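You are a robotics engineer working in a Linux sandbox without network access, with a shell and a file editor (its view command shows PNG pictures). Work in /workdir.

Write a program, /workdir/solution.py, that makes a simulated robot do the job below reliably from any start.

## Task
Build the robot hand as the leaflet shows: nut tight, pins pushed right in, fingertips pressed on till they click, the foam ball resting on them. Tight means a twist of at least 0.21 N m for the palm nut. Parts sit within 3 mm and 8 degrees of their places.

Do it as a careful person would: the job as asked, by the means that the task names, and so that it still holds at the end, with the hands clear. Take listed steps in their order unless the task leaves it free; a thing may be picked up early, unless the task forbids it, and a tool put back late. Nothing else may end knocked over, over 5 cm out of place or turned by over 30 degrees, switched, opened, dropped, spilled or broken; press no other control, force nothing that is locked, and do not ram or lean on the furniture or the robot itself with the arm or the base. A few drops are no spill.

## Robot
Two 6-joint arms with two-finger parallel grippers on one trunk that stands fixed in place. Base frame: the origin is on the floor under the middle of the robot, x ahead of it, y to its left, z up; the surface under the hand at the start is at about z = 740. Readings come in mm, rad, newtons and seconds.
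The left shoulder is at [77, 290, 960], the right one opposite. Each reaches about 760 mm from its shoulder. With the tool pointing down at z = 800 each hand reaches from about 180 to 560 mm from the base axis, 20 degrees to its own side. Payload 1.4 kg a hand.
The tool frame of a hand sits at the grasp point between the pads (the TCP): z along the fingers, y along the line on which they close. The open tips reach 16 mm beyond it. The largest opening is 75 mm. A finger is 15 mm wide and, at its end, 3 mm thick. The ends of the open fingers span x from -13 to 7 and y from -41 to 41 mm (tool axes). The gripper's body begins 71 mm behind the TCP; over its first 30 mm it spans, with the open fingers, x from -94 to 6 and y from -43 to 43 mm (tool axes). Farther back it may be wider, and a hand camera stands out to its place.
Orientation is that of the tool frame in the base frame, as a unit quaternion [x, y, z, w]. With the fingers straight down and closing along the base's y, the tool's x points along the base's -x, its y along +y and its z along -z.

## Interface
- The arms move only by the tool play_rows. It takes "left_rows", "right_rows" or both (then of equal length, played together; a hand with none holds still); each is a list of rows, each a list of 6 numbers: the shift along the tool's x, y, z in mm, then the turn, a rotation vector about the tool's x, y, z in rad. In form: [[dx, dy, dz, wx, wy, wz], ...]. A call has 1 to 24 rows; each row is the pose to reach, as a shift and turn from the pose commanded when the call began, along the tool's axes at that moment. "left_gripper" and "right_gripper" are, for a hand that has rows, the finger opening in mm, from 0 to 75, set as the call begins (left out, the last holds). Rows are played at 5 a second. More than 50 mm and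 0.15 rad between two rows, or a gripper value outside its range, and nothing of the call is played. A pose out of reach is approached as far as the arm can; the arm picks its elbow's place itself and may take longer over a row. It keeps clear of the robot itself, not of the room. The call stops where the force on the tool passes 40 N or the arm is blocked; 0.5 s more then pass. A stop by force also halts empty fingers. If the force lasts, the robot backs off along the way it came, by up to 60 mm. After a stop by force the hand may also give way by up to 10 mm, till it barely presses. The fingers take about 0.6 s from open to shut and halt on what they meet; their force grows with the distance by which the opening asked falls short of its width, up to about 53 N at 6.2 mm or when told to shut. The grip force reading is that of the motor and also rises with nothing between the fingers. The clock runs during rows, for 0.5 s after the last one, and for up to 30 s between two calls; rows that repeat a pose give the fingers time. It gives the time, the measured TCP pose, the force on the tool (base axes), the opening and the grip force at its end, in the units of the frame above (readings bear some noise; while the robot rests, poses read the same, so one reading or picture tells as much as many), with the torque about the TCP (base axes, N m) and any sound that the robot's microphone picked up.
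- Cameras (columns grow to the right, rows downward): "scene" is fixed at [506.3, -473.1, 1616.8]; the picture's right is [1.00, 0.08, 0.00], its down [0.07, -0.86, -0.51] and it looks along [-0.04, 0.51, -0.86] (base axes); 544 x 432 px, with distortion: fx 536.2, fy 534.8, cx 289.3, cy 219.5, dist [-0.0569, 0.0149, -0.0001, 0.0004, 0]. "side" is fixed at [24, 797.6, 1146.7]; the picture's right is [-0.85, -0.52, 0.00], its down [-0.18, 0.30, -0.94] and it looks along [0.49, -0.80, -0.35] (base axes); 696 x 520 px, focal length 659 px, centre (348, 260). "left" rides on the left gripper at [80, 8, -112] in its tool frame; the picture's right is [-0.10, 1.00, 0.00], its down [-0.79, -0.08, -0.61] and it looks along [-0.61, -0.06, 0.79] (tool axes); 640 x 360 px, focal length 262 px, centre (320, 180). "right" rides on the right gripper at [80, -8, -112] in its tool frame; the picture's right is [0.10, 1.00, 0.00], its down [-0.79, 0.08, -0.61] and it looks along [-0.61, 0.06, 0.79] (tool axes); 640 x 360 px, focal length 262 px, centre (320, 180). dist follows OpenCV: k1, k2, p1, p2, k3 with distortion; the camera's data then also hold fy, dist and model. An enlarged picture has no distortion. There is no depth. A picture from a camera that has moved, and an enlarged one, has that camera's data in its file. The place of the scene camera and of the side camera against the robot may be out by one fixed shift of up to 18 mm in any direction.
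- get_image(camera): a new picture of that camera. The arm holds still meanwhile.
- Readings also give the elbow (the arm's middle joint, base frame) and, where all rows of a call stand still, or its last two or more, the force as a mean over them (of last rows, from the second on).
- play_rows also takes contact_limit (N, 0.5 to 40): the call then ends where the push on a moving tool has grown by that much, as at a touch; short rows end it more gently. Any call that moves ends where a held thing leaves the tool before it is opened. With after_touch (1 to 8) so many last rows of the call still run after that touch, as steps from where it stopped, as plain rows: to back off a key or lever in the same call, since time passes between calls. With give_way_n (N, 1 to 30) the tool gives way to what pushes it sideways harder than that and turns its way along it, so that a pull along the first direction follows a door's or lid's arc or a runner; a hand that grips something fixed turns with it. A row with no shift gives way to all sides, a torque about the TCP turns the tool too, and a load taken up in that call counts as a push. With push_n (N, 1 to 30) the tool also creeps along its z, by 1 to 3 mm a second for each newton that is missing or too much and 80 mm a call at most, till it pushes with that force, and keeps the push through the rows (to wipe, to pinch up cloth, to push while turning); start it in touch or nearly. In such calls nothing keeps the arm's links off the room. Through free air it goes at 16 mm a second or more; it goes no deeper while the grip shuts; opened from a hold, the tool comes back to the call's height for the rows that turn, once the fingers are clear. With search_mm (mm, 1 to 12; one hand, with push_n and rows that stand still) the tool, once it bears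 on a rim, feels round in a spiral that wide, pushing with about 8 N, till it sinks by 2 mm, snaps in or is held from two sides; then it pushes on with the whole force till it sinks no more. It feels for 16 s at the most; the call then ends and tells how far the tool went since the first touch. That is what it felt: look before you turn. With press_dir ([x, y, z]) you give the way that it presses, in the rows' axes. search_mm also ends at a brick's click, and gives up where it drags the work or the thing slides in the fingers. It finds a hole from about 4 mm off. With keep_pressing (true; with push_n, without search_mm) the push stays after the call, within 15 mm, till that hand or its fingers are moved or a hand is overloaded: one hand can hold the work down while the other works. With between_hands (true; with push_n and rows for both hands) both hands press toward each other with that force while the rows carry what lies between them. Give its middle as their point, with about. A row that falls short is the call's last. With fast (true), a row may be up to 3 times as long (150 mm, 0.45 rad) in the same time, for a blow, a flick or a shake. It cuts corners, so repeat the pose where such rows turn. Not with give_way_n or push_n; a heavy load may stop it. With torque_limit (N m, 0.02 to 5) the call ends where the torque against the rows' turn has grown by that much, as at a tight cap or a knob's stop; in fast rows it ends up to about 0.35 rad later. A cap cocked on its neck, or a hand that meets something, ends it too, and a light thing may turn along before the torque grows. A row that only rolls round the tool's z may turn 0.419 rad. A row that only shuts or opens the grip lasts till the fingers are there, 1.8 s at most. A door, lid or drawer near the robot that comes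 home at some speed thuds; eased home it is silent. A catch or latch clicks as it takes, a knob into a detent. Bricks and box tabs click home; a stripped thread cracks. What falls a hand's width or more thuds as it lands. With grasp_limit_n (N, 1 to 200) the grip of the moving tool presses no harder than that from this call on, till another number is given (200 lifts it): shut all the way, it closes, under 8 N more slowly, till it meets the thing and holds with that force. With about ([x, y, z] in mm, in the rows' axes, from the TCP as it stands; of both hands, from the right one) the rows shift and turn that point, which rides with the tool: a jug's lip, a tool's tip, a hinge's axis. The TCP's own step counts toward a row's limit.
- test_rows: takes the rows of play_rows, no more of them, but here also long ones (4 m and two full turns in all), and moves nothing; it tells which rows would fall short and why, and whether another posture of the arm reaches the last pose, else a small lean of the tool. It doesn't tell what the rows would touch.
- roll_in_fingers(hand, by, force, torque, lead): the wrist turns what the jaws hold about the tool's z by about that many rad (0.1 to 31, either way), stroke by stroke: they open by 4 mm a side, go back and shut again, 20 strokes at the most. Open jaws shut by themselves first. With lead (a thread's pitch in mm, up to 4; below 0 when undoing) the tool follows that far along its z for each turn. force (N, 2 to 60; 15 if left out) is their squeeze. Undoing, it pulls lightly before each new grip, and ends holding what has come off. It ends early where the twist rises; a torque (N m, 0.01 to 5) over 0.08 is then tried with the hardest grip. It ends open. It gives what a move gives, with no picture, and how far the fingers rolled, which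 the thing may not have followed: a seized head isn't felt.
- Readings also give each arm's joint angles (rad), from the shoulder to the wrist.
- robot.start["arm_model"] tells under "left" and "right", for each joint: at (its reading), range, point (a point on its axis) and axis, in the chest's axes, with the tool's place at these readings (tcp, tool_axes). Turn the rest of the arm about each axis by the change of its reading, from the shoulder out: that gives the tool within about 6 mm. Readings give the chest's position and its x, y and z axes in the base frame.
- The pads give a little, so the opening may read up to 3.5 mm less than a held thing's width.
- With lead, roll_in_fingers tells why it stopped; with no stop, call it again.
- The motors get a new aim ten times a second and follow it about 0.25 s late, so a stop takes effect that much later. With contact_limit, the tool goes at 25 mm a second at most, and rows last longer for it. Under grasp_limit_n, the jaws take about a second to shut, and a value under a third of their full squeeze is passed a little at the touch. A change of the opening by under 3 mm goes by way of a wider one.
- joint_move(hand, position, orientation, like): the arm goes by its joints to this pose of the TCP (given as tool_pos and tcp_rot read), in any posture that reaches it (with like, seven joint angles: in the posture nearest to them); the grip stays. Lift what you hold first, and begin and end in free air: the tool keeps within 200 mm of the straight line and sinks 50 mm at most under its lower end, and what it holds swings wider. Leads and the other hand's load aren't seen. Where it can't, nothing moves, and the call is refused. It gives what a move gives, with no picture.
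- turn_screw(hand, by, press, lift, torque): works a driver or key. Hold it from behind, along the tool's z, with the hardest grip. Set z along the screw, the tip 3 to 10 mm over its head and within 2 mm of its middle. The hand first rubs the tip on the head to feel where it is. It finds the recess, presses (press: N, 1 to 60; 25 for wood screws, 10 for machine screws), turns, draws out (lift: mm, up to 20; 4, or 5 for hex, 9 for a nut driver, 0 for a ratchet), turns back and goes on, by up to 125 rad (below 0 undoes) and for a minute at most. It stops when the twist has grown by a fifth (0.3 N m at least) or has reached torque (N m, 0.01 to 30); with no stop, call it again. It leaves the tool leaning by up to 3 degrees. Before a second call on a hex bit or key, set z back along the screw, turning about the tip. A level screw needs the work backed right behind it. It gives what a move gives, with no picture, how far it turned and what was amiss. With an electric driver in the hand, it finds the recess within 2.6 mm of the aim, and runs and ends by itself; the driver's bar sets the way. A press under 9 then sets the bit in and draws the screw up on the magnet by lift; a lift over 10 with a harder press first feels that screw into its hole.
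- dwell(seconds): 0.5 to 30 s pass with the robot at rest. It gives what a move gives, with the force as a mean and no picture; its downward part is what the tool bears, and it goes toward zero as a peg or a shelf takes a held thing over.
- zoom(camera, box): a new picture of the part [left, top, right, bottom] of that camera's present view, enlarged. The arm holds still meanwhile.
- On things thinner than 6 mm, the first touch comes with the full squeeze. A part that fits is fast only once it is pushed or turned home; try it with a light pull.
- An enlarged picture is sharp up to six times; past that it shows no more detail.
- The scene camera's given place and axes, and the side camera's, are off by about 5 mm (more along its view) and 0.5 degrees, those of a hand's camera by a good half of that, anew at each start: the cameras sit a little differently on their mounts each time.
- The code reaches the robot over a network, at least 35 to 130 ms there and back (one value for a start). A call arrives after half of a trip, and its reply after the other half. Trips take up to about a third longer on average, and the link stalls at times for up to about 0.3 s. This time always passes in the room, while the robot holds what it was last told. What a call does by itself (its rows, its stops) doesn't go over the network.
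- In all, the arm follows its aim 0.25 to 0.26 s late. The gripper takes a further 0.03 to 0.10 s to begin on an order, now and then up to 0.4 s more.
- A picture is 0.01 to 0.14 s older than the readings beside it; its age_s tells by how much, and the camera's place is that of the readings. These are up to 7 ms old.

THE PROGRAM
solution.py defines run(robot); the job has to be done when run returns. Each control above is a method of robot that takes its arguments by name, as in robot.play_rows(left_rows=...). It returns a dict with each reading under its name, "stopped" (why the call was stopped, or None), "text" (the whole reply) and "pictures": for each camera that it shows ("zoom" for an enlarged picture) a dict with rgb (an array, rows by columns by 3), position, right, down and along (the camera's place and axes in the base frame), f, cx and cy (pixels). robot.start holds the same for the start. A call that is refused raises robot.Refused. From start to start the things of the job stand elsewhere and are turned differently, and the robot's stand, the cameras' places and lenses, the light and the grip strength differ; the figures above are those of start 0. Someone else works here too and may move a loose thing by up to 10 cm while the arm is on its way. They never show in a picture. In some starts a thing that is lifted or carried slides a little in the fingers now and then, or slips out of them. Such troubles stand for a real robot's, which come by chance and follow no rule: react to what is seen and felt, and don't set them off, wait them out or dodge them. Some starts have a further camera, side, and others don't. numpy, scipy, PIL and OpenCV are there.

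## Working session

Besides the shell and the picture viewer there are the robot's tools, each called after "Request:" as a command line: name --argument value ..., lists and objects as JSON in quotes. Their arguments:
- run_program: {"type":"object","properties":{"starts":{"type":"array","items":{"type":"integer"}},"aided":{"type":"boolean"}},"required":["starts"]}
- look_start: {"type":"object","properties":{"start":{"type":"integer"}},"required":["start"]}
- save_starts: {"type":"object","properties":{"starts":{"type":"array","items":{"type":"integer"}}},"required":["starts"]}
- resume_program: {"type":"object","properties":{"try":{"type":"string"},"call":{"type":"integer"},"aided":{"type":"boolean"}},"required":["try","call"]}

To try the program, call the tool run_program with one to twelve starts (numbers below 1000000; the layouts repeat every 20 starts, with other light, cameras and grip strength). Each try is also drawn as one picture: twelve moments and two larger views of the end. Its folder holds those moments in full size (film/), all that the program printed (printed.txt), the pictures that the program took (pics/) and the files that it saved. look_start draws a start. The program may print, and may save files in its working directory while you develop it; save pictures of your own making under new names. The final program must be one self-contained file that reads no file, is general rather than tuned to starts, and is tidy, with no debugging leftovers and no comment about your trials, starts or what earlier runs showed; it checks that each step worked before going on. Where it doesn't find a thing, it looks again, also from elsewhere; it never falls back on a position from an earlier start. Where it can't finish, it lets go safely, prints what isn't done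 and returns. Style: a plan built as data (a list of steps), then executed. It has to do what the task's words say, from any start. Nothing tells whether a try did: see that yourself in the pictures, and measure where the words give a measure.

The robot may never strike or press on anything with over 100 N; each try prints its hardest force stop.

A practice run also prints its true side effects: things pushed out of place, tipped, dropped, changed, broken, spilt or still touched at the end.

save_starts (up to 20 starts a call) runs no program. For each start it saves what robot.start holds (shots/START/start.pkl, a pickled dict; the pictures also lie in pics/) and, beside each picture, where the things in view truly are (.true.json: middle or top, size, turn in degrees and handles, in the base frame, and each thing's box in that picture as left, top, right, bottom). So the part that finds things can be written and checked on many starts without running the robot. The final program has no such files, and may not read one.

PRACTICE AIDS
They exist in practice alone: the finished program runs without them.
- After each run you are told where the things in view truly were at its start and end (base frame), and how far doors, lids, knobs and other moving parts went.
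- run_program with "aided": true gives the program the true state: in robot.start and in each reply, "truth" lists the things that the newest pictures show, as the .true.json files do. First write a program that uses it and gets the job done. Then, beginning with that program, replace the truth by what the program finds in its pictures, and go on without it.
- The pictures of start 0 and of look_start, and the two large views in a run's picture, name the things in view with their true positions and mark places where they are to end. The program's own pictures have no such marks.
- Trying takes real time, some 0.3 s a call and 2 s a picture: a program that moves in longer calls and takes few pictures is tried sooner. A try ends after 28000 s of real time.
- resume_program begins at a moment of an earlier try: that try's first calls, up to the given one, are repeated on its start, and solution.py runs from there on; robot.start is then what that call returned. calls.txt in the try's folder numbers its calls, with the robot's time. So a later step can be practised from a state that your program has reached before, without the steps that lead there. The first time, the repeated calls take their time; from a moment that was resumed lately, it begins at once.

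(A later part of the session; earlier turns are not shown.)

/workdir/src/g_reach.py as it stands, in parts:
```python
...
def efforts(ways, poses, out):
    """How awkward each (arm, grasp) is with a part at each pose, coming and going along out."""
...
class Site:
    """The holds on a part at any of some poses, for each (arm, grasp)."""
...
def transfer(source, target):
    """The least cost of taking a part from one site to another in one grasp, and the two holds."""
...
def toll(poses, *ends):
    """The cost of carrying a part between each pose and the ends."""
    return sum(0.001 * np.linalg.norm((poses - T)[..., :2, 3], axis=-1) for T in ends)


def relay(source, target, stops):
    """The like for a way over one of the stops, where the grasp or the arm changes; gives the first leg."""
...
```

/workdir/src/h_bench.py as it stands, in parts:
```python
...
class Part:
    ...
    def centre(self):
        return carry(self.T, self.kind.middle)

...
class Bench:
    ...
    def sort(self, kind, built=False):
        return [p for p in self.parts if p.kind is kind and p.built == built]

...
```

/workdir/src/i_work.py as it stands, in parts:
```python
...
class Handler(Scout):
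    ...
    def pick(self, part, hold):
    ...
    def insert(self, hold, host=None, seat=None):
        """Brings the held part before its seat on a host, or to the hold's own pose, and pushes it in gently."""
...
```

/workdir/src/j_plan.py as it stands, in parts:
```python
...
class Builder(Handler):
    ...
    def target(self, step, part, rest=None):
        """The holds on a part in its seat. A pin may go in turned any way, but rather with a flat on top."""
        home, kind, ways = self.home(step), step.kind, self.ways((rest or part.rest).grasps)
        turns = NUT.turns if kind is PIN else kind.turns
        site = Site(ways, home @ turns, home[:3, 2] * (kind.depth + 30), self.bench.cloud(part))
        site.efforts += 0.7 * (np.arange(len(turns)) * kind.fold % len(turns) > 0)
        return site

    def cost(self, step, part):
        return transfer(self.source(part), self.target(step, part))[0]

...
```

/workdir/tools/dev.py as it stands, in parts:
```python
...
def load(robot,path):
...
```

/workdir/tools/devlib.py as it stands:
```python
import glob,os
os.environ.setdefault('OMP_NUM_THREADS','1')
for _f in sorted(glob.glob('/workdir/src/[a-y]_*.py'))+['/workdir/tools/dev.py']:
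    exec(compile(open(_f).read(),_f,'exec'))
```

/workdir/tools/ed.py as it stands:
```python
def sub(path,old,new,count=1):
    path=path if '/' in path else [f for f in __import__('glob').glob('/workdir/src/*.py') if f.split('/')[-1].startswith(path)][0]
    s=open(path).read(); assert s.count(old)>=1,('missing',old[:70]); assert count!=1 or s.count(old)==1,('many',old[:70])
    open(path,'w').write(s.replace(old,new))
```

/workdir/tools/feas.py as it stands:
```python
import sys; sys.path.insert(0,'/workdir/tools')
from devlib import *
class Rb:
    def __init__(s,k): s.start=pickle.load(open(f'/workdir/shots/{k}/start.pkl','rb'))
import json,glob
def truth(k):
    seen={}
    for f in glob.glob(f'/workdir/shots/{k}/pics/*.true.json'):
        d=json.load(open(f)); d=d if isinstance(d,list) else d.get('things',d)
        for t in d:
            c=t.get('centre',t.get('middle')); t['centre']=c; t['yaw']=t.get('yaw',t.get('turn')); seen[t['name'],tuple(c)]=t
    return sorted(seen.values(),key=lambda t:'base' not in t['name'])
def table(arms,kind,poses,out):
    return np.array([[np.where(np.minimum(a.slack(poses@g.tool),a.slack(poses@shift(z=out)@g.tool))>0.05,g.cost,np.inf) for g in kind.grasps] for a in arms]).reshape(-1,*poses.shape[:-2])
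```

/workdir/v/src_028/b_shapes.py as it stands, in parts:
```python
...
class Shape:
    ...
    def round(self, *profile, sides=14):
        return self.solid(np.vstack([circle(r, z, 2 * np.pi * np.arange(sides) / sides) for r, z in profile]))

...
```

```bash
cd /workdir; cat src/i_work.py
```

```text
# ---------------------------------------------------------------- getting about and looking

LOOKS = ((0, 0, 0), (0, 85, 0), (30, 50, 25), (40, 0, 0), (30, -50, -25), (0, -85, 0), (-25, 0, 0))
LOOKOUTS = ((330, 100), (330, 400), (550, 400), (550, 100))
PARKED = 80


def folded(arm, degrees):
    """The tool's pose with the arm drawn in and swung to its own side."""
    swung = standing(*arm.chain.foot, np.sign(arm.chain.foot[1]) * degrees * DEG, TABLE + 290)
    return swung @ shift(240) @ turn(-EY * 25 * DEG) @ DOWN


class Scout:
    """Takes the arms through free air, one at a time, and finds things with the cameras."""

    def __init__(self, robot):
        self.robot, self.arms = robot, [Arm(robot, side) for side in ("left", "right")]
        self.bench, self.out = Bench(self.arms), list(self.arms)
        self.scene = camera_pose(robot.start["pictures"]["scene"])
        for arm, other in permutations(self.arms):
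            links = other.chain.links(other.joints(folded(other, PARKED)))
            joints = [carry(links[j], other.chain.points[j]) for j in (1, 2, 3)]
            arm.neighbour = balls(np.linspace(joints[:2], joints[1:], 7).reshape(-1, 3), 56)

    def travel(self, arm, T, opening=None):
        for other in self.arms:
            if other is not arm:
                self.park(other)
        self.out = [arm]
        self.fly(arm, T, opening)

    def fly(self, arm, T, opening=None):
        shape = gripper(max(arm.width, opening or 0))
        if arm.held:
            shape.add(arm.held.kind.shape, arm.grip.T)
        arm.sweep(route(arm, T, shape, self.bench.cloud(arm.held)), None if arm.held else opening)
        if arm.held:
            arm.held.T = arm.T @ arm.grip.T

    def park(self, arm):
        if arm in self.out:
            self.fly(arm, folded(arm, PARKED))
            self.out.remove(arm)

    def viewpoint(self, arm, centre, distance, pitch=0, roll=0, lean=0):
        """A pose from which the hand's camera sees a point past the jaws, leaning more if it is far."""
        cloud, sight = self.bench.cloud(arm.held), unit((0, -0.34, 1))
        for more in range(14):
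            T = turn(EZ * heading(centre[:2] - arm.chain.foot)) @ turn(-EY * (pitch + 4 * more) * DEG)
            T = T @ turn(EX * lean * DEG) @ DOWN @ turn(EZ * roll * DEG)
            T = shift(*centre) @ T @ shift(*-carry(arm.camera, sight * (distance + 8 * more)))
            if arm.slack(T) > 0.03 and room(arm, gripper(75), T, cloud) >= FAR:
                return T
        return None

    def overview(self):
        """The scene camera's view, with the arms out of its way."""
        view = View(self.robot.start["pictures"]["scene"], self.scene)
        for arm in (a for a in self.arms if not a.held):
            self.park(arm)
        for arm in self.arms:
            wrist = view.project(carry(arm.T, arm.chain.wrist))
            if not self.out and np.linalg.norm(np.subtract(*view.on_level([wrist, view.centre], TABLE))) < 600:
                self.travel(arm, folded(arm, -PARKED))
        return View(mosaic(self.robot, "scene", 3), self.scene)

    def glances(self, stations):
        """Wide views from the hands, over each (arm, place) that can be reached."""
        for arm, place in stations:
            T = self.viewpoint(arm, np.r_[place[:2], TABLE], 400 if arm.held else 340)
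            if T is not None:
                with suppress(Setback):
                    self.travel(arm, T, 75)
                    arm.calm()
                    view = View(mosaic(self.robot, arm.side, 2), arm.T @ arm.camera)
                    view.colours[shadow(view, jaws(arm.width), arm.T, 2)] = KNOWN
                    yield view

    def search(self, found, near=None):
        """Looks near a place, then from the scene camera, then from all round, till found(view) holds."""
        close = [(arm, near) for arm in self.out if near is not None]
        around = [(arm, (x, y * np.sign(arm.chain.foot[1]))) for arm in [a for a in self.arms if a.held] or self.arms
                  for x, y in LOOKOUTS]
        return any(map(found, self.glances(close))) or found(self.overview()) or any(map(found, self.glances(around)))

    def muster(self, kinds, near=None):
        """Makes sure that the places of all parts of these kinds are known."""
        if any(map(self.bench.missing, kinds)) and not self.search(lambda v: self.bench.discover(v, kinds, True), near):
            raise Setback("not to be found: " + ", ".join(k.name for k in kinds if self.bench.missing(k)))

    def calibrate(self, arm):
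        """Learns an arm's errors by looking at the wrist base from several sides."""
        base = self.bench.base
        arm.earlier, arm.sightings = arm.sightings or arm.earlier, []
        for distance, look in product((230, 300), LOOKS):
            known = len(arm.sightings + arm.earlier)
            T = self.viewpoint(arm, base.centre, distance + 50 * (known < 2), *look)
            if T is None or distance > 230 and len(arm.sightings) > 5:
                continue
            with suppress(Setback):
                self.travel(arm, T, 75)
                reach = (60, 40, 25)[min(known, 2)]
                view = arm.look(base.centre, 60 + reach)
                eye = view.T[:3, 3]
                for seen in slide(view, BASE.shape, [base.T], reach=reach, grain=2):
                    T = shift(*eye) @ swing(base.centre - eye, carry(seen, BASE.middle) - eye) @ shift(*-eye) @ base.T
                    fit = Fit(T, doubt(T, T, 15, 6))
                    fit = self.bench.measure(arm, view, [base], fit, 10, spun(T, T[:3, 3], T[:3, 2], (0, 4, -4, 8, -8)))
                    for _ in range(2):
                        fit = self.bench.measure(arm, view, [base], Fit(fit.T, doubt(T, T, 15, 6)))
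                    if fit.score > GOOD:
                        arm.learn(base.T @ inv(fit.T) @ arm.T)
        if len(arm.sightings) < 3:
            arm.sightings = []
            raise Astray(f"the {arm.side} hand does not see the wrist base", base)

    def locate(self, arm, reach):
        """Measures what is built, from where the hand is, and gives the view."""
        bench, (centre, radius) = self.bench, self.bench.extent()
        view = arm.look(centre, radius + reach)
        level = standing(*centre[:2], heading(bench.base.T[:3, 0]))
        prior = Fit(level, doubt(level, shift(*centre), (reach / 2, reach / 2, 2), (0.5, 0.5, reach / 3)))
        guesses = spun(level, centre, EZ, np.linspace(-reach / 2, reach / 2, 5))
        fit = bench.measure(arm, view, bench.body, prior, reach, guesses)
        if fit.length > 20 and fit.score < GOOD - 0.05:
            if reach < 20:
                return self.locate(arm, 20)
            raise Astray("the hand that is being built is not where it was", bench.base)
        bench.move(bench.base, fit.T)
        return view

    def sight(self, arm, part, known=None):
        """Measures a loose part where it rests, afresh or adding to an earlier fit."""
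        level = shift(*part.centre)
        view = arm.look(part.centre, part.kind.radius + (6 if known else 22))
        if known:
            fit = self.bench.measure(arm, view, [part], Fit(part.T, known.doubt + doubt(part.T, level, 0.5, 0.3)), 4)
        else:
            prior = Fit(part.T, doubt(part.T, level, (15, 15, 3), (1, 1, 10)))
            fit = self.bench.measure(arm, view, [part], prior, 22, spun(part.T, part.centre, EZ, (0, 5, -5)))
        if fit.score < GOOD:
            if known:
                return self.sight(arm, part)
            raise Astray(f"the {part.kind.name} is not where it was", part)
        part.T = fit.T
        if not known and (part.kind is NUT or part.kind.waist and abs(fit.T[2, 2]) < 0.5):
            T = fit.T @ shift(z=2 * part.kind.waist) @ DOWN
            other = self.bench.measure(arm, view, [part], Fit(T, doubt(T, level, 2, 1)))
            if other.score * other.length > fit.score * fit.length:
                part.T = other.T
                raise Setback(f"the {part.kind.name} lies the other way round")
        return fit

    def inspect(self, arm, part, home):
        """Looks from where it shows best how far a part that was built in stands from home."""
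        bench, kind = self.bench, part.kind
        centre, radius = bench.extent()

        def telling(T):
            view = View(arm.lens, T @ arm.camera)
            screens = [*bench.screens(view, part.centre, kind.radius, part), Shape().add(jaws(75), T)]
            return np.sum(Trace(view, kind.shape, home, screens).slopes(home)[:, 2] ** 2)

        poses = [self.viewpoint(arm, centre, 140 + 1.3 * radius, *look) for look in LOOKS]
        for T in sorted((T for T in poses if T is not None), key=telling)[:-4:-1]:
            self.travel(arm, T, 75)
            seat, part.built = inv(bench.base.T) @ home, False
            try:
                view = self.locate(arm, 20)
            finally:
                part.T = home = bench.base.T @ seat
                part.built = True
            starts = [home @ shift(z=height) for height in np.arange(0, kind.depth + 3, 2)]
            fits = [bench.measure(arm, view, [part], Fit(T, doubt(T, T, (0.5, 0.5, 1.5), 2))) for T in starts]
            fit = max(fits, key=lambda f: f.score)
            if fit.score > GOOD:
                part.T = fit.T
                return (inv(home) @ fit.T)[2, 3]
        return np.inf


# ---------------------------------------------------------------- handling parts

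DETOUR = 0.8
THREAD, PITCH, TIGHT = 8.0, 1.25, 0.31


def nearest_like(kind, T, near):
    """Of the poses of a part that look like T, the one that is turned least from near."""
    spin = heading((inv(T) @ near)[:3, 0])
    return T @ turn(EZ * (spin if kind.fold >= 6 else spin - wrap(spin, 2 * np.pi / kind.fold)))


class Handler(Scout):
    """Picks parts up, puts them down and puts them in their seats."""

    def __init__(self, robot):
        super().__init__(robot)
        self.way, self.shunned = None, []

    def ways(self, options):
        """Each (arm, grasp); those that went wrong in this step are liked less."""
        return [(arm, replace(grasp, cost=grasp.cost + 0.6 * sum(a is arm and g.tool is grasp.tool for a, g in self.shunned)))
                for arm, grasp in product(self.arms, options)]

    def source(self, part, options=None):
        return Site(self.ways(options or part.rest.grasps), part.T @ part.kind.turns, EZ * part.kind.hover, self.bench.cloud(part))

    def unblock(self, part):
        """Gives the holds on a part, after putting aside a neighbour that leaves no room for any."""
        source = self.source(part)
        if source.choice() is None:
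            for other in (p for p in self.bench.parts if p is not part and not p.built and p.rest is not UPRIGHT):
                if np.linalg.norm(other.centre - part.centre) < 200:
                    hold = Site(source.ways, source.poses, source.out, self.bench.cloud(part, other)).choice()
                    if hold and self.source(other).choice():
                        self.put_aside(other, reserved=[balls(carry(hold.T @ hold.grasp.tool, gripper(hold.opening).skin(12)), 2)])
                        return self.source(part)
            if part.rest is not UPRIGHT:
                self.drag(part)
        return source

    def drag(self, part):
        """Drags a part that no grasp gets at towards the open table, under the tip of the shut jaws."""
        cloud, skin = self.bench.cloud(part), carry(part.T, part.kind.skin)
        places = self.bench.free_places(part.kind.radius + 35, cloud)
        reach = cdist(places, [arm.chain.foot for arm in self.arms]).min(1)
        places = places[(np.abs(reach - 450) < 150) & (np.linalg.norm(places - self.bench.base.T[:2, 3], axis=1) > 150)]
        stroke = 70 * np.r_[unit(min(places - part.centre[:2], key=np.linalg.norm)), 0]
        top = skin[skin[:, 2] > np.percentile(skin[:, 2], 80) - 1]
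        spot = top[np.argsort(np.linalg.norm(top - top.mean(0) + 0.13 * stroke - 6 * EZ, axis=1))[:6]].mean(0)
        ways = self.ways([replace(poke, tool=inv(part.T) @ shift(*spot) @ poke.tool) for poke in POKES])
        hold = transfer(*(Site(ways, shift(*way) @ part.T[None], 40 * EZ, cloud) for way in (0 * stroke, stroke)))[1]
        if hold:
            arm = hold.arm
            self.reach_for(part, replace(hold, opening=0))
            arm.glide(arm.goal, rows=4, load=wrench(-EZ * 2))
            arm.glide(shift(*stroke) @ arm.goal, 3)
            arm.retreat = shift(z=40) @ arm.goal
            raise Astray(f"the {part.kind.name} had to be dragged within reach", part)

    def stops(self, part, rest, cloud):
        """Poses in which a part could be put down, most of them nearby, each with its like poses."""
        kind, places = part.kind, self.bench.free_places(part.kind.radius + 22, cloud)
        places = places[np.argsort(np.linalg.norm(places - part.centre[:2], axis=1))]
        places = np.vstack([places[:40], places[40:800:9]])
        if not len(places):
            raise Setback(f"no room to put the {kind.name} down")
        return np.array([T @ kind.turns for place in places for T in kind.resting(rest, place, 30 * DEG)])

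    def reach_for(self, part, hold):
        """Brings the open jaws round a part, measuring it on the way down."""
        arm, grasp = self.way = hold.arm, hold.grasp
        tool, fit = inv(part.T) @ hold.T @ grasp.tool, None
        self.travel(arm, shift(z=hold.hover) @ part.T @ tool, hold.opening)
        arm.retreat, arm.clear = arm.goal, hold.opening
        for height in (18, 0):
            if part.built and part.kind is not BASE:
                self.locate(arm, 6)
            else:
                fit = self.sight(arm, part, fit)
            arm.settle(shift(z=height) @ part.T @ tool, 3 if height else 1.2)
        arm.retreat = shift(z=hold.hover) @ arm.goal
        return tool

    def pick(self, part, hold):
        part.T = hold.T
        arm, tool = hold.arm, self.reach_for(part, hold)
        arm.set_jaws(0, part.kind.squeeze)
        if abs(arm.width + 1 - hold.grasp.width) > 3.5:
            raise Setback(f"the jaws missed the {part.kind.name}")
        grip = inv(arm.T) @ part.T
        pinch = carry(grip @ tool, (0, 0, 9))
        grip = shift(pinch[0], 0, pinch[2]) @ swing((grip @ tool)[:3, 1], EY) @ shift(*-pinch) @ grip
        start, weight = arm.T[2, 3], wrench(EZ * part.kind.weight)
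        if part.kind is BASE:
            arm.glide(arm.goal, rows=4, load=0.7 * weight)
            arm.load, arm.retreat = weight, None
        else:
            for rise in (16, 12, 8):
                if arm.T[2, 3] < start + 6:
                    arm.glide(shift(z=rise) @ arm.goal, 6, load=weight)
            if arm.T[2, 3] < start + 6:
                raise Setback(f"the {part.kind.name} does not come up")
        arm.held, arm.origin = part, replace(hold, T=part.T)
        arm.grip = Fit(grip, doubt(grip, shift(z=9), (0.7, 0.4, 0.7), 1))
        arm.back_off()

    def put_down(self, hold):
        arm = hold.arm
        self.travel(arm, shift(z=hold.hover) @ hold.T @ inv(arm.grip.T))
        with suppress(Setback):
            self.check_grip(arm)
        tool, arm.retreat, arm.clear = hold.T @ inv(arm.grip.T), arm.goal, hold.opening
        arm.settle(shift(z=8) @ tool, 2)
        arm.glide(shift(z=-3) @ tool, 2.5, load=NO_LOAD)
        arm.held.T, arm.held = shift(*(arm.T - tool)[:2, 3]) @ hold.T, None
        arm.back_off()

    def spare(self, part, ways, rest, reserved=(), tilts=()):
        """The holds on a part at the places that are free and not reserved. From a tilt it settles by itself."""
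        cloud = np.vstack([self.bench.cloud(part), *reserved])
        poses = self.stops(part, rest, cloud).reshape(-1, 4, 4)
        if tilts:
            poses = (poses[np.abs(poses[:, 2, 1]) < 0.1, None] @ spun(EYE, part.kind.middle, EY, tilts)).reshape(-1, 4, 4)
        site = Site(ways, poses, EZ * part.kind.hover, cloud)
        site.efforts += toll(poses, part.T) + 0.06 * np.resize(np.abs(tilts), len(poses))
        return site

    def put_aside(self, part, rest=None, **more):
        self.put_down(self.fetch(part, partial(self.spare, ways=self.ways(part.rest.grasps), rest=rest or part.rest, **more)))

    def put_back(self, arm):
        """Frees a hand: a finger that stood goes back where it stood, anything else on the table."""
        part = arm.held
        rest = part.kind.rest(arm.origin.T)
        if rest is UPRIGHT:
            self.insert(arm.origin)
            part.T, arm.held = arm.origin.T, None
            return arm.back_off()
        hold = self.spare(part, [(arm, arm.origin.grasp)], rest).choice()
        if not hold:
            raise Setback(f"no way to put the {part.kind.name} down")
        self.put_down(hold)

    def stand_up(self, part):
        """Turns a part that has fallen back into its usual rest, a quarter turn at a time."""
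        rests = part.kind.rests
        while part.rest is not rests[0] and rests[0] is not UPRIGHT:
            self.put_aside(part, rests[rests.index(part.rest) - 1], tilts=(-12, -6, 0, 6, 12))

    def fetch(self, part, target):
        """Picks a part up in a grasp that suits target(part), if need be by way of a stop on the table."""
        for _ in range(4):
            source, seat = self.unblock(part), target(part)
            cost, take, leave = transfer(source, seat)
            if cost > 1.5 and part.rest is not UPRIGHT:
                detour, first, stop = relay(source, seat, self.stops(part, part.rest, source.cloud))
                if detour + DETOUR < cost:
                    self.pick(part, first)
                    self.put_down(stop)
                    continue
            if take:
                self.pick(part, take)
                return leave
        raise Setback(f"no grasp takes the {part.kind.name} to its place")

    def check_grip(self, arm, far=True):
        """Measures how the part sits between the jaws; it may have slid or turned there."""
        part = arm.held
        view = arm.look(carry(arm.T @ arm.grip.T, part.kind.middle), part.kind.radius + 8)
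        part.T = arm.T @ arm.grip.T

        def measured(shifts, turns, *search):
            prior = Fit(part.T, arm.grip.doubt + doubt(arm.grip.T, shift(z=9), (shifts, 0.3, shifts), (0.5, turns, 0.5)))
            return self.bench.measure(arm, view, [part], prior, *search)

        best = measured(0.7, 1.5)
        if best.length < 20:
            return
        sight = unit(part.centre - view.T[:3, 3])
        for span, margin in ((4, 1.08), (10, 1.25))[:1 + (far and best.score < GOOD)]:
            turned = spun(part.T, carry(arm.T, 9 * EZ), arm.T[:3, 1], np.linspace(-2.4 * span, 2.4 * span, 7))
            guesses = [shift(*sight * span * k) @ T for k in (0, 0.8, -0.8) for T in turned]
            slid = measured(0.7 * span, 1.3 * span, 2 * span, guesses)
            best = slid if slid.merit > best.merit * margin else best
        if best.score < GOOD - 0.1:
            raise Setback(f"the {part.kind.name} does not sit right in the jaws")
        part.T, arm.grip = best.T, Fit(inv(arm.T) @ best.T, best.doubt)

    def aim(self, arm, host, seat):
        """Measures the held part and its seat from close by; gives the part's pose at home."""
        self.check_grip(arm)
        part = arm.held
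        mouth = carry(host.T @ seat @ shift(z=part.kind.depth / 2), part.kind.middle * (part.kind is not FINGER))
        view = arm.look(mouth, min(part.kind.radius + 25, 50))
        prior = Fit(host.T, doubt(host.T, shift(*mouth), 0.7, 0.3))
        if host.kind is FINGER:
            prior.doubt += doubt(host.T, host.T @ shift(z=14), 0.2, (1, 2, 0.5))
            fit = self.bench.measure(arm, view, [host], prior, 7)
        else:
            fit = self.bench.measure(arm, view, [host, *(p for p in self.bench.body if p is not host)], prior)
        if fit.score < GOOD - 0.05:
            self.locate(arm, 6)
            fit.T = host.T
        return nearest_like(part.kind, fit.T @ seat, part.T)

    def press(self, arm, tool, out, aim, least):
        """Pushes the held part on by one stage, feeling round if it catches; tells whether it got there."""
        goal, across = shift(*out * aim) @ tool, swing(EZ, out)
        arm.glide(goal, 2, load=NO_LOAD)
        spiral = circle(1, 0, np.arange(20)) * 3.5 * np.sin(np.linspace(0, np.pi, 20))[:, None]
        for push, offsets in product(arm.held.kind.pushes, (np.zeros((2, 3)), spiral)):
            arm.follow([shift(*offset) @ goal for offset in carry(across, offsets)], wrench(-out * push))
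            beside, short = np.split((arm.T - tool)[:3, 3] @ across[:3, :3], [2])
            if short < least:
                return np.linalg.norm(beside) < 5
        return False

    def push_home(self, arm, tool, home):
        """The last push. Tells whether the part is seen at home or, if it is a fingertip, heard to snap on."""
        part, out = arm.held, home[:3, 2]
        if part.kind is TIP:
            for push in (6, 9, 12, 15, 18):
                arm.glide(tool, rows=2, load=wrench(-out * push))
                if "snap" in arm.heard or "click" in arm.heard:
                    arm.glide(tool, rows=2, load=wrench(-out * (push + 3)))
                    return True
            return False
        arm.glide(tool, rows=2, load=wrench(-out * part.kind.pushes[-1]))
        self.check_grip(arm, far=False)
        return (inv(home) @ part.T)[2, 3] < part.kind.sinks and angle_between(part.T[:3, 2], out) < 10 * DEG

    def insert(self, hold, host=None, seat=None):
        """Brings the held part before its seat on a host, or to the hold's own pose, and pushes it in gently."""
        arm, part, home = hold.arm, hold.arm.held, hold.T
        kind = part.kind
        self.travel(arm, home @ shift(z=kind.depth + 30) @ inv(arm.grip.T))
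        arm.retreat, arm.clear, arm.heard = arm.goal, hold.opening, ""
        for nudge in np.multiply(kind.nudge, (0, 1, -1, 2, -2)):
            self.check_grip(arm)
            if host:
                self.locate(arm, 6)
                home = nearest_like(kind, host.T @ seat, part.T)
                arm.settle(home @ shift(z=kind.depth + 13) @ inv(arm.grip.T), 1.5, 8)
                home = self.aim(arm, host, seat)
            out = home[:3, 2]
            tool = shift(*nudge * unit(np.cross(arm.T[:3, 1], out))) @ home @ inv(arm.grip.T)
            arm.settle(shift(*out * (kind.depth + 4)) @ tool, 0.8, 4)
            inside = all(self.press(arm, tool, out, *stage) for stage in kind.stages)
            if (inside or gap(arm.T, tool)[0] < kind.sinks) and self.push_home(arm, tool, home):
                break
            arm.glide(shift(*out * (kind.depth + 25)) @ tool, 4, load=arm.burden())
            caught = (arm.T - tool)[:3, 3] @ out < kind.depth - 1
            if caught:
                break
        else:
            raise Setback(f"the {kind.name} does not go in")
        arm.retreat = tool @ shift(z=-50) if hold.grasp.skew else shift(*out * (kind.depth + 30)) @ tool

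    def screw(self, arm, nut, height):
        """Turns the nut down, stroke by stroke, till it takes a twist of TIGHT more than running free."""
        axis, tool = shift(*nut.T[:3, 3]), shift(z=-height) @ arm.goal

        def at(angle, rise):
            return shift(z=rise) @ axis @ turn(EZ * angle) @ inv(axis) @ tool

        def twist():
            return arm.reply[f"{arm.side}_torque"][2]

        def end(way, angle=0.0):
            while arm.slack(at(angle + way, 4)) > 0.08 and room(arm, gripper(36), at(angle + way, 0), cloud) > 12:
                angle += way
            return angle

        cloud, idle = self.bench.cloud(*self.bench.built), []
        first, last = end(8 * DEG), end(-8 * DEG)
        for _ in range(int(1.6 * THREAD / PITCH * 2 * np.pi / max(first - last, 1)) + 2):
            middle = (first + last) / 2
            angle = heading((arm.T @ inv(at(middle, 0)))[:3, 0]) + middle
            arm.follow([at(a, height + 0.5) for a in np.linspace(angle, first, int(abs(first - angle) / 0.14) + 2)])
            arm.settle(arm.goal, 1.5)
            arm.set_jaws(0)
            stroke = np.linspace(first, last, int((first - last) / 0.14) + 2)
            heights = np.maximum(height - (first - stroke) * PITCH / (2 * np.pi), 0)
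            arm.follow([at(a, h) for a, h in zip(stroke, heights)], wrench(-EZ * 2), torque_limit=0.2)
            height, free = heights[-1], np.median(idle or [0.05])
            if arm.reply["stopped"] or twist() > free + 0.1:
                for _ in range(14):
                    before, further = twist(), axis @ turn(-EZ * 3 * DEG) @ inv(axis) @ arm.goal
                    arm.follow([further if arm.slack(further) > 0.02 else arm.goal] * 2)
                    if (before + twist()) / 2 > free + TIGHT:
                        return
            else:
                idle.append(twist())
            arm.follow([arm.T], NO_LOAD)
            arm.set_jaws(36)
        raise Setback("the nut does not get tight")
```

```bash
cd /workdir; grep -n "pin" v/dry_13.txt | cut -c1-200 | tail -30
```

```text
1:  pick pin l lean 0 open 38 cost 0.00 w=17.1 at [350.2 150.6]
3:  pick pin r lean -11 open 38 cost 0.10 w=17.1 at [260.9  17.8]
54:  pick pin r lean -11 open 38 cost 0.48 w=17.1 at [365. 177.]
59:  inspect pin 0.00
60:  inspect pin 0.00
```

```bash
cd /workdir; cat > /tmp/p13.py <<'E'
import sys; sys.path.insert(0,'/workdir/tools')
import devlib
from feas import *
w=pickle.load(open('/workdir/v/end_13.pkl','rb'))
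step=w.todo[0]
for part in w.bench.sort(PIN):
    source,seat=w.source(part),w.target(step,part)
    print(part.centre.round(), transfer(source,seat)[0])
    stops=w.stops(part,part.rest,source.cloud)
    t0=time.time(); r=relay(source,seat,stops); print(len(stops), r[0], time.time()-t0)
    between = efforts(source.ways, stops, source.out).min(2)
    bounds = sum((between.T + [site.cost(way) for way in range(len(site.ways))]).min(1) for site in (source, seat))
    ends = source.poses[0], seat.poses[0]
    tolls = toll(stops[:, 0], *ends) - toll(*ends)
    bounds+=tolls
    print(np.isfinite(bounds).sum())
    for n,k in enumerate(np.argsort(bounds)[:120]):
        stop = Site(source.ways, stops[k], source.out, source.cloud)
        a,b=transfer(source, stop)[0],transfer(stop, seat)[0]
        if n%8==0 or a+b<9: print(n,stops[k,0,:2,3].round(),round(bounds[k],2),round(a,2),round(b,2))
for p in w.bench.parts:
    if not p.built: print(p.kind.name,p.centre.round())
E
python /tmp/p13.py | head -90
```

```text
[253. -95. 748.] inf
1284 inf 8.939649820327759
443
0 [250. -93.] 0.82 inf inf
8 [261. -99.] 0.82 1.11 inf
16 [251. -96.] 0.83 inf 0.64
24 [334. -93.] 0.84 0.44 inf
32 [ 326. -101.] 0.88 inf 0.65
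40 [272. -54.] 0.92 inf inf
48 [311. -70.] 0.98 0.46 inf
56 [242. -59.] 1.01 inf inf
64 [269. 119.] 1.04 inf 0.42
68 [314. -96.] 1.07 0.85 0.35
71 [305. 151.] 1.08 0.42 3.76
72 [242. -80.] 1.09 inf inf
80 [350. 171.] 1.14 0.46 inf
82 [353. 182.] 1.15 1.83 0.37
83 [473. 130.] 1.15 0.42 0.4
86 [303. 153.] 1.16 0.38 0.86
88 [476. 129.] 1.16 0.47 0.36
89 [479. 140.] 1.18 0.72 0.37
90 [476. 141.] 1.18 0.4 0.42
92 [269. -80.] 1.18 0.86 0.32
93 [290. -80.] 1.19 0.86 0.35
96 [ 269. -101.] 1.19 0.86 0.32
102 [313. -78.] 1.21 0.88 0.33
104 [287. -81.] 1.21 inf inf
106 [ 245. -102.] 1.21 1.86 0.33
107 [245. -81.] 1.21 0.93 0.33
108 [ 290. -101.] 1.21 0.86 0.34
112 [308. -81.] 1.22 inf 3.73
118 [518. 129.] 1.22 0.47 0.36
[ 266. -159.  748.] inf
1284 0.8066411736732196 3.1081511974334717
369
0 [329. -81.] 0.44 inf 3.58
6 [245. -39.] 0.49 0.46 0.33
8 [242. -38.] 0.51 inf inf
10 [334. -78.] 0.53 0.46 0.35
15 [ 282. -162.] 0.57 0.08 0.67
16 [ 239. -180.] 0.58 0.31 inf
21 [ 281. -180.] 0.63 0.09 0.51
22 [ 281. -159.] 0.63 0.09 0.54
24 [242.  67.] 0.64 0.55 inf
32 [239. -33.] 0.75 inf inf
38 [335. -96.] 0.84 0.48 0.35
40 [ 281. -201.] 0.88 0.09 inf
46 [ 292. -156.] 0.94 0.54 0.39
48 [ 302. -201.] 0.98 0.09 0.82
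54 [323. -96.] 1.12 0.09 1.02
56 [334. 216.] 1.21 0.45 0.33
58 [335. 219.] 1.22 0.46 0.33
61 [334. 222.] 1.25 0.47 0.34
62 [355. 237.] 1.25 0.46 0.33
63 [521.  98.] 1.26 0.52 0.38
64 [356. 240.] 1.26 0.45 0.33
66 [515.  88.] 1.27 0.54 0.4
67 [353. 235.] 1.28 0.47 0.44
71 [355. 243.] 1.29 0.47 0.34
72 [439. 237.] 1.29 0.46 0.33
73 [440. 240.] 1.29 0.45 0.32
74 [461. 240.] 1.3 0.45 0.32
75 [460. 237.] 1.3 0.46 0.33
76 [332. 224.] 1.31 0.51 0.36
77 [439. 243.] 1.32 0.47 0.33
78 [437. 235.] 1.32 0.48 0.34
80 [521. 172.] 1.33 0.47 0.39
81 [460. 243.] 1.33 0.47 0.33
82 [518. 171.] 1.33 0.51 0.37
83 [458. 235.] 1.33 0.48 0.34
84 [350. 234.] 1.34 0.51 0.37
85 [523. 180.] 1.34 0.47 0.39
86 [353. 245.] 1.35 0.5 0.36
87 [398. 282.] 1.35 0.45 0.32
88 [245. 150.] 1.35 0.67 4.45
89 [397. 279.] 1.35 0.46 0.33
90 [521. 182.] 1.35 0.51 0.37
91 [482. 261.] 1.36 0.45 0.32
92 [481. 258.] 1.36 0.46 0.33
93 [397. 285.] 1.37 0.46 0.33
94 [437. 245.] 1.37 0.5 0.36
95 [326. 214.] 1.38 0.55 0.4
96 [461. 282.] 1.38 0.45 0.32
97 [434. 234.] 1.38 0.51 0.37
98 [481. 264.] 1.38 0.47 0.33
99 [460. 279.] 1.39 0.46 0.33
100 [458. 245.] 1.39 0.5 0.36
101 [395. 277.] 1.39 0.48 0.35
102 [479. 256.] 1.39 0.48 0.35
103 [419. 303.] 1.4 0.45 0.32
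```

```bash
cd /workdir; python - <<'E'
import sys; sys.path.insert(0,'tools')
from ed import sub
sub('g_','np.argsort(bounds)[:60]','np.argsort(bounds)[:300]')
sub('i_','''            if take:
                self.pick(part, take)
                return leave
        raise''','''            if not take:
                break
            self.pick(part, take)
            return leave
        raise''')
E
timeout 400 python tools/dry.py 13 13 | head -3; cat v/d3.txt; cat tools/stub.py tools/stub_drop.py
```

```text
13 left 0 calls 435 looks 149 t 811 cpu 89
13 left 0 calls 435 looks 149 t 811 cpu 98
8 left 0 calls 393 looks 143 t 709 cpu 79
9 left 0 calls 473 looks 158 t 882 cpu 95
import sys; sys.path.insert(0,'/workdir/tools')
from devlib import *
def run(robot): dev_run(robot)
import sys; sys.path.insert(0,'/workdir/tools')
from devlib import *
def run(robot):
    g=np.random.default_rng()
    kinds=[FINGER,PIN,TIP,BALL] if g.random()<.6 else [MOTOR,PLATE,NUT,PIN,TIP,BALL]
    LIMIT[0]=3000
    simulate_drops({k.name:(g.integers(k.count)+1,g.random()*.8) for k in kinds})
    dev_run(robot)
```

```bash
cd /workdir; sleep 200; cat v/d3.txt; cp tools/stub.py solution.py; cat src/[a-y]_*.py | awk 'length>130' | wc -l; cat src/[a-y]_*.py | awk 'length>120' | wc -l
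```

```text
8 left 0 calls 393 looks 143 t 709 cpu 79
9 left 0 calls 473 looks 158 t 882 cpu 95
16 left 0 calls 425 looks 149 t 769 cpu 99
17 left 0 calls 430 looks 149 t 793 cpu 90
18 left 0 calls 437 looks 149 t 810 cpu 67
4
20
```

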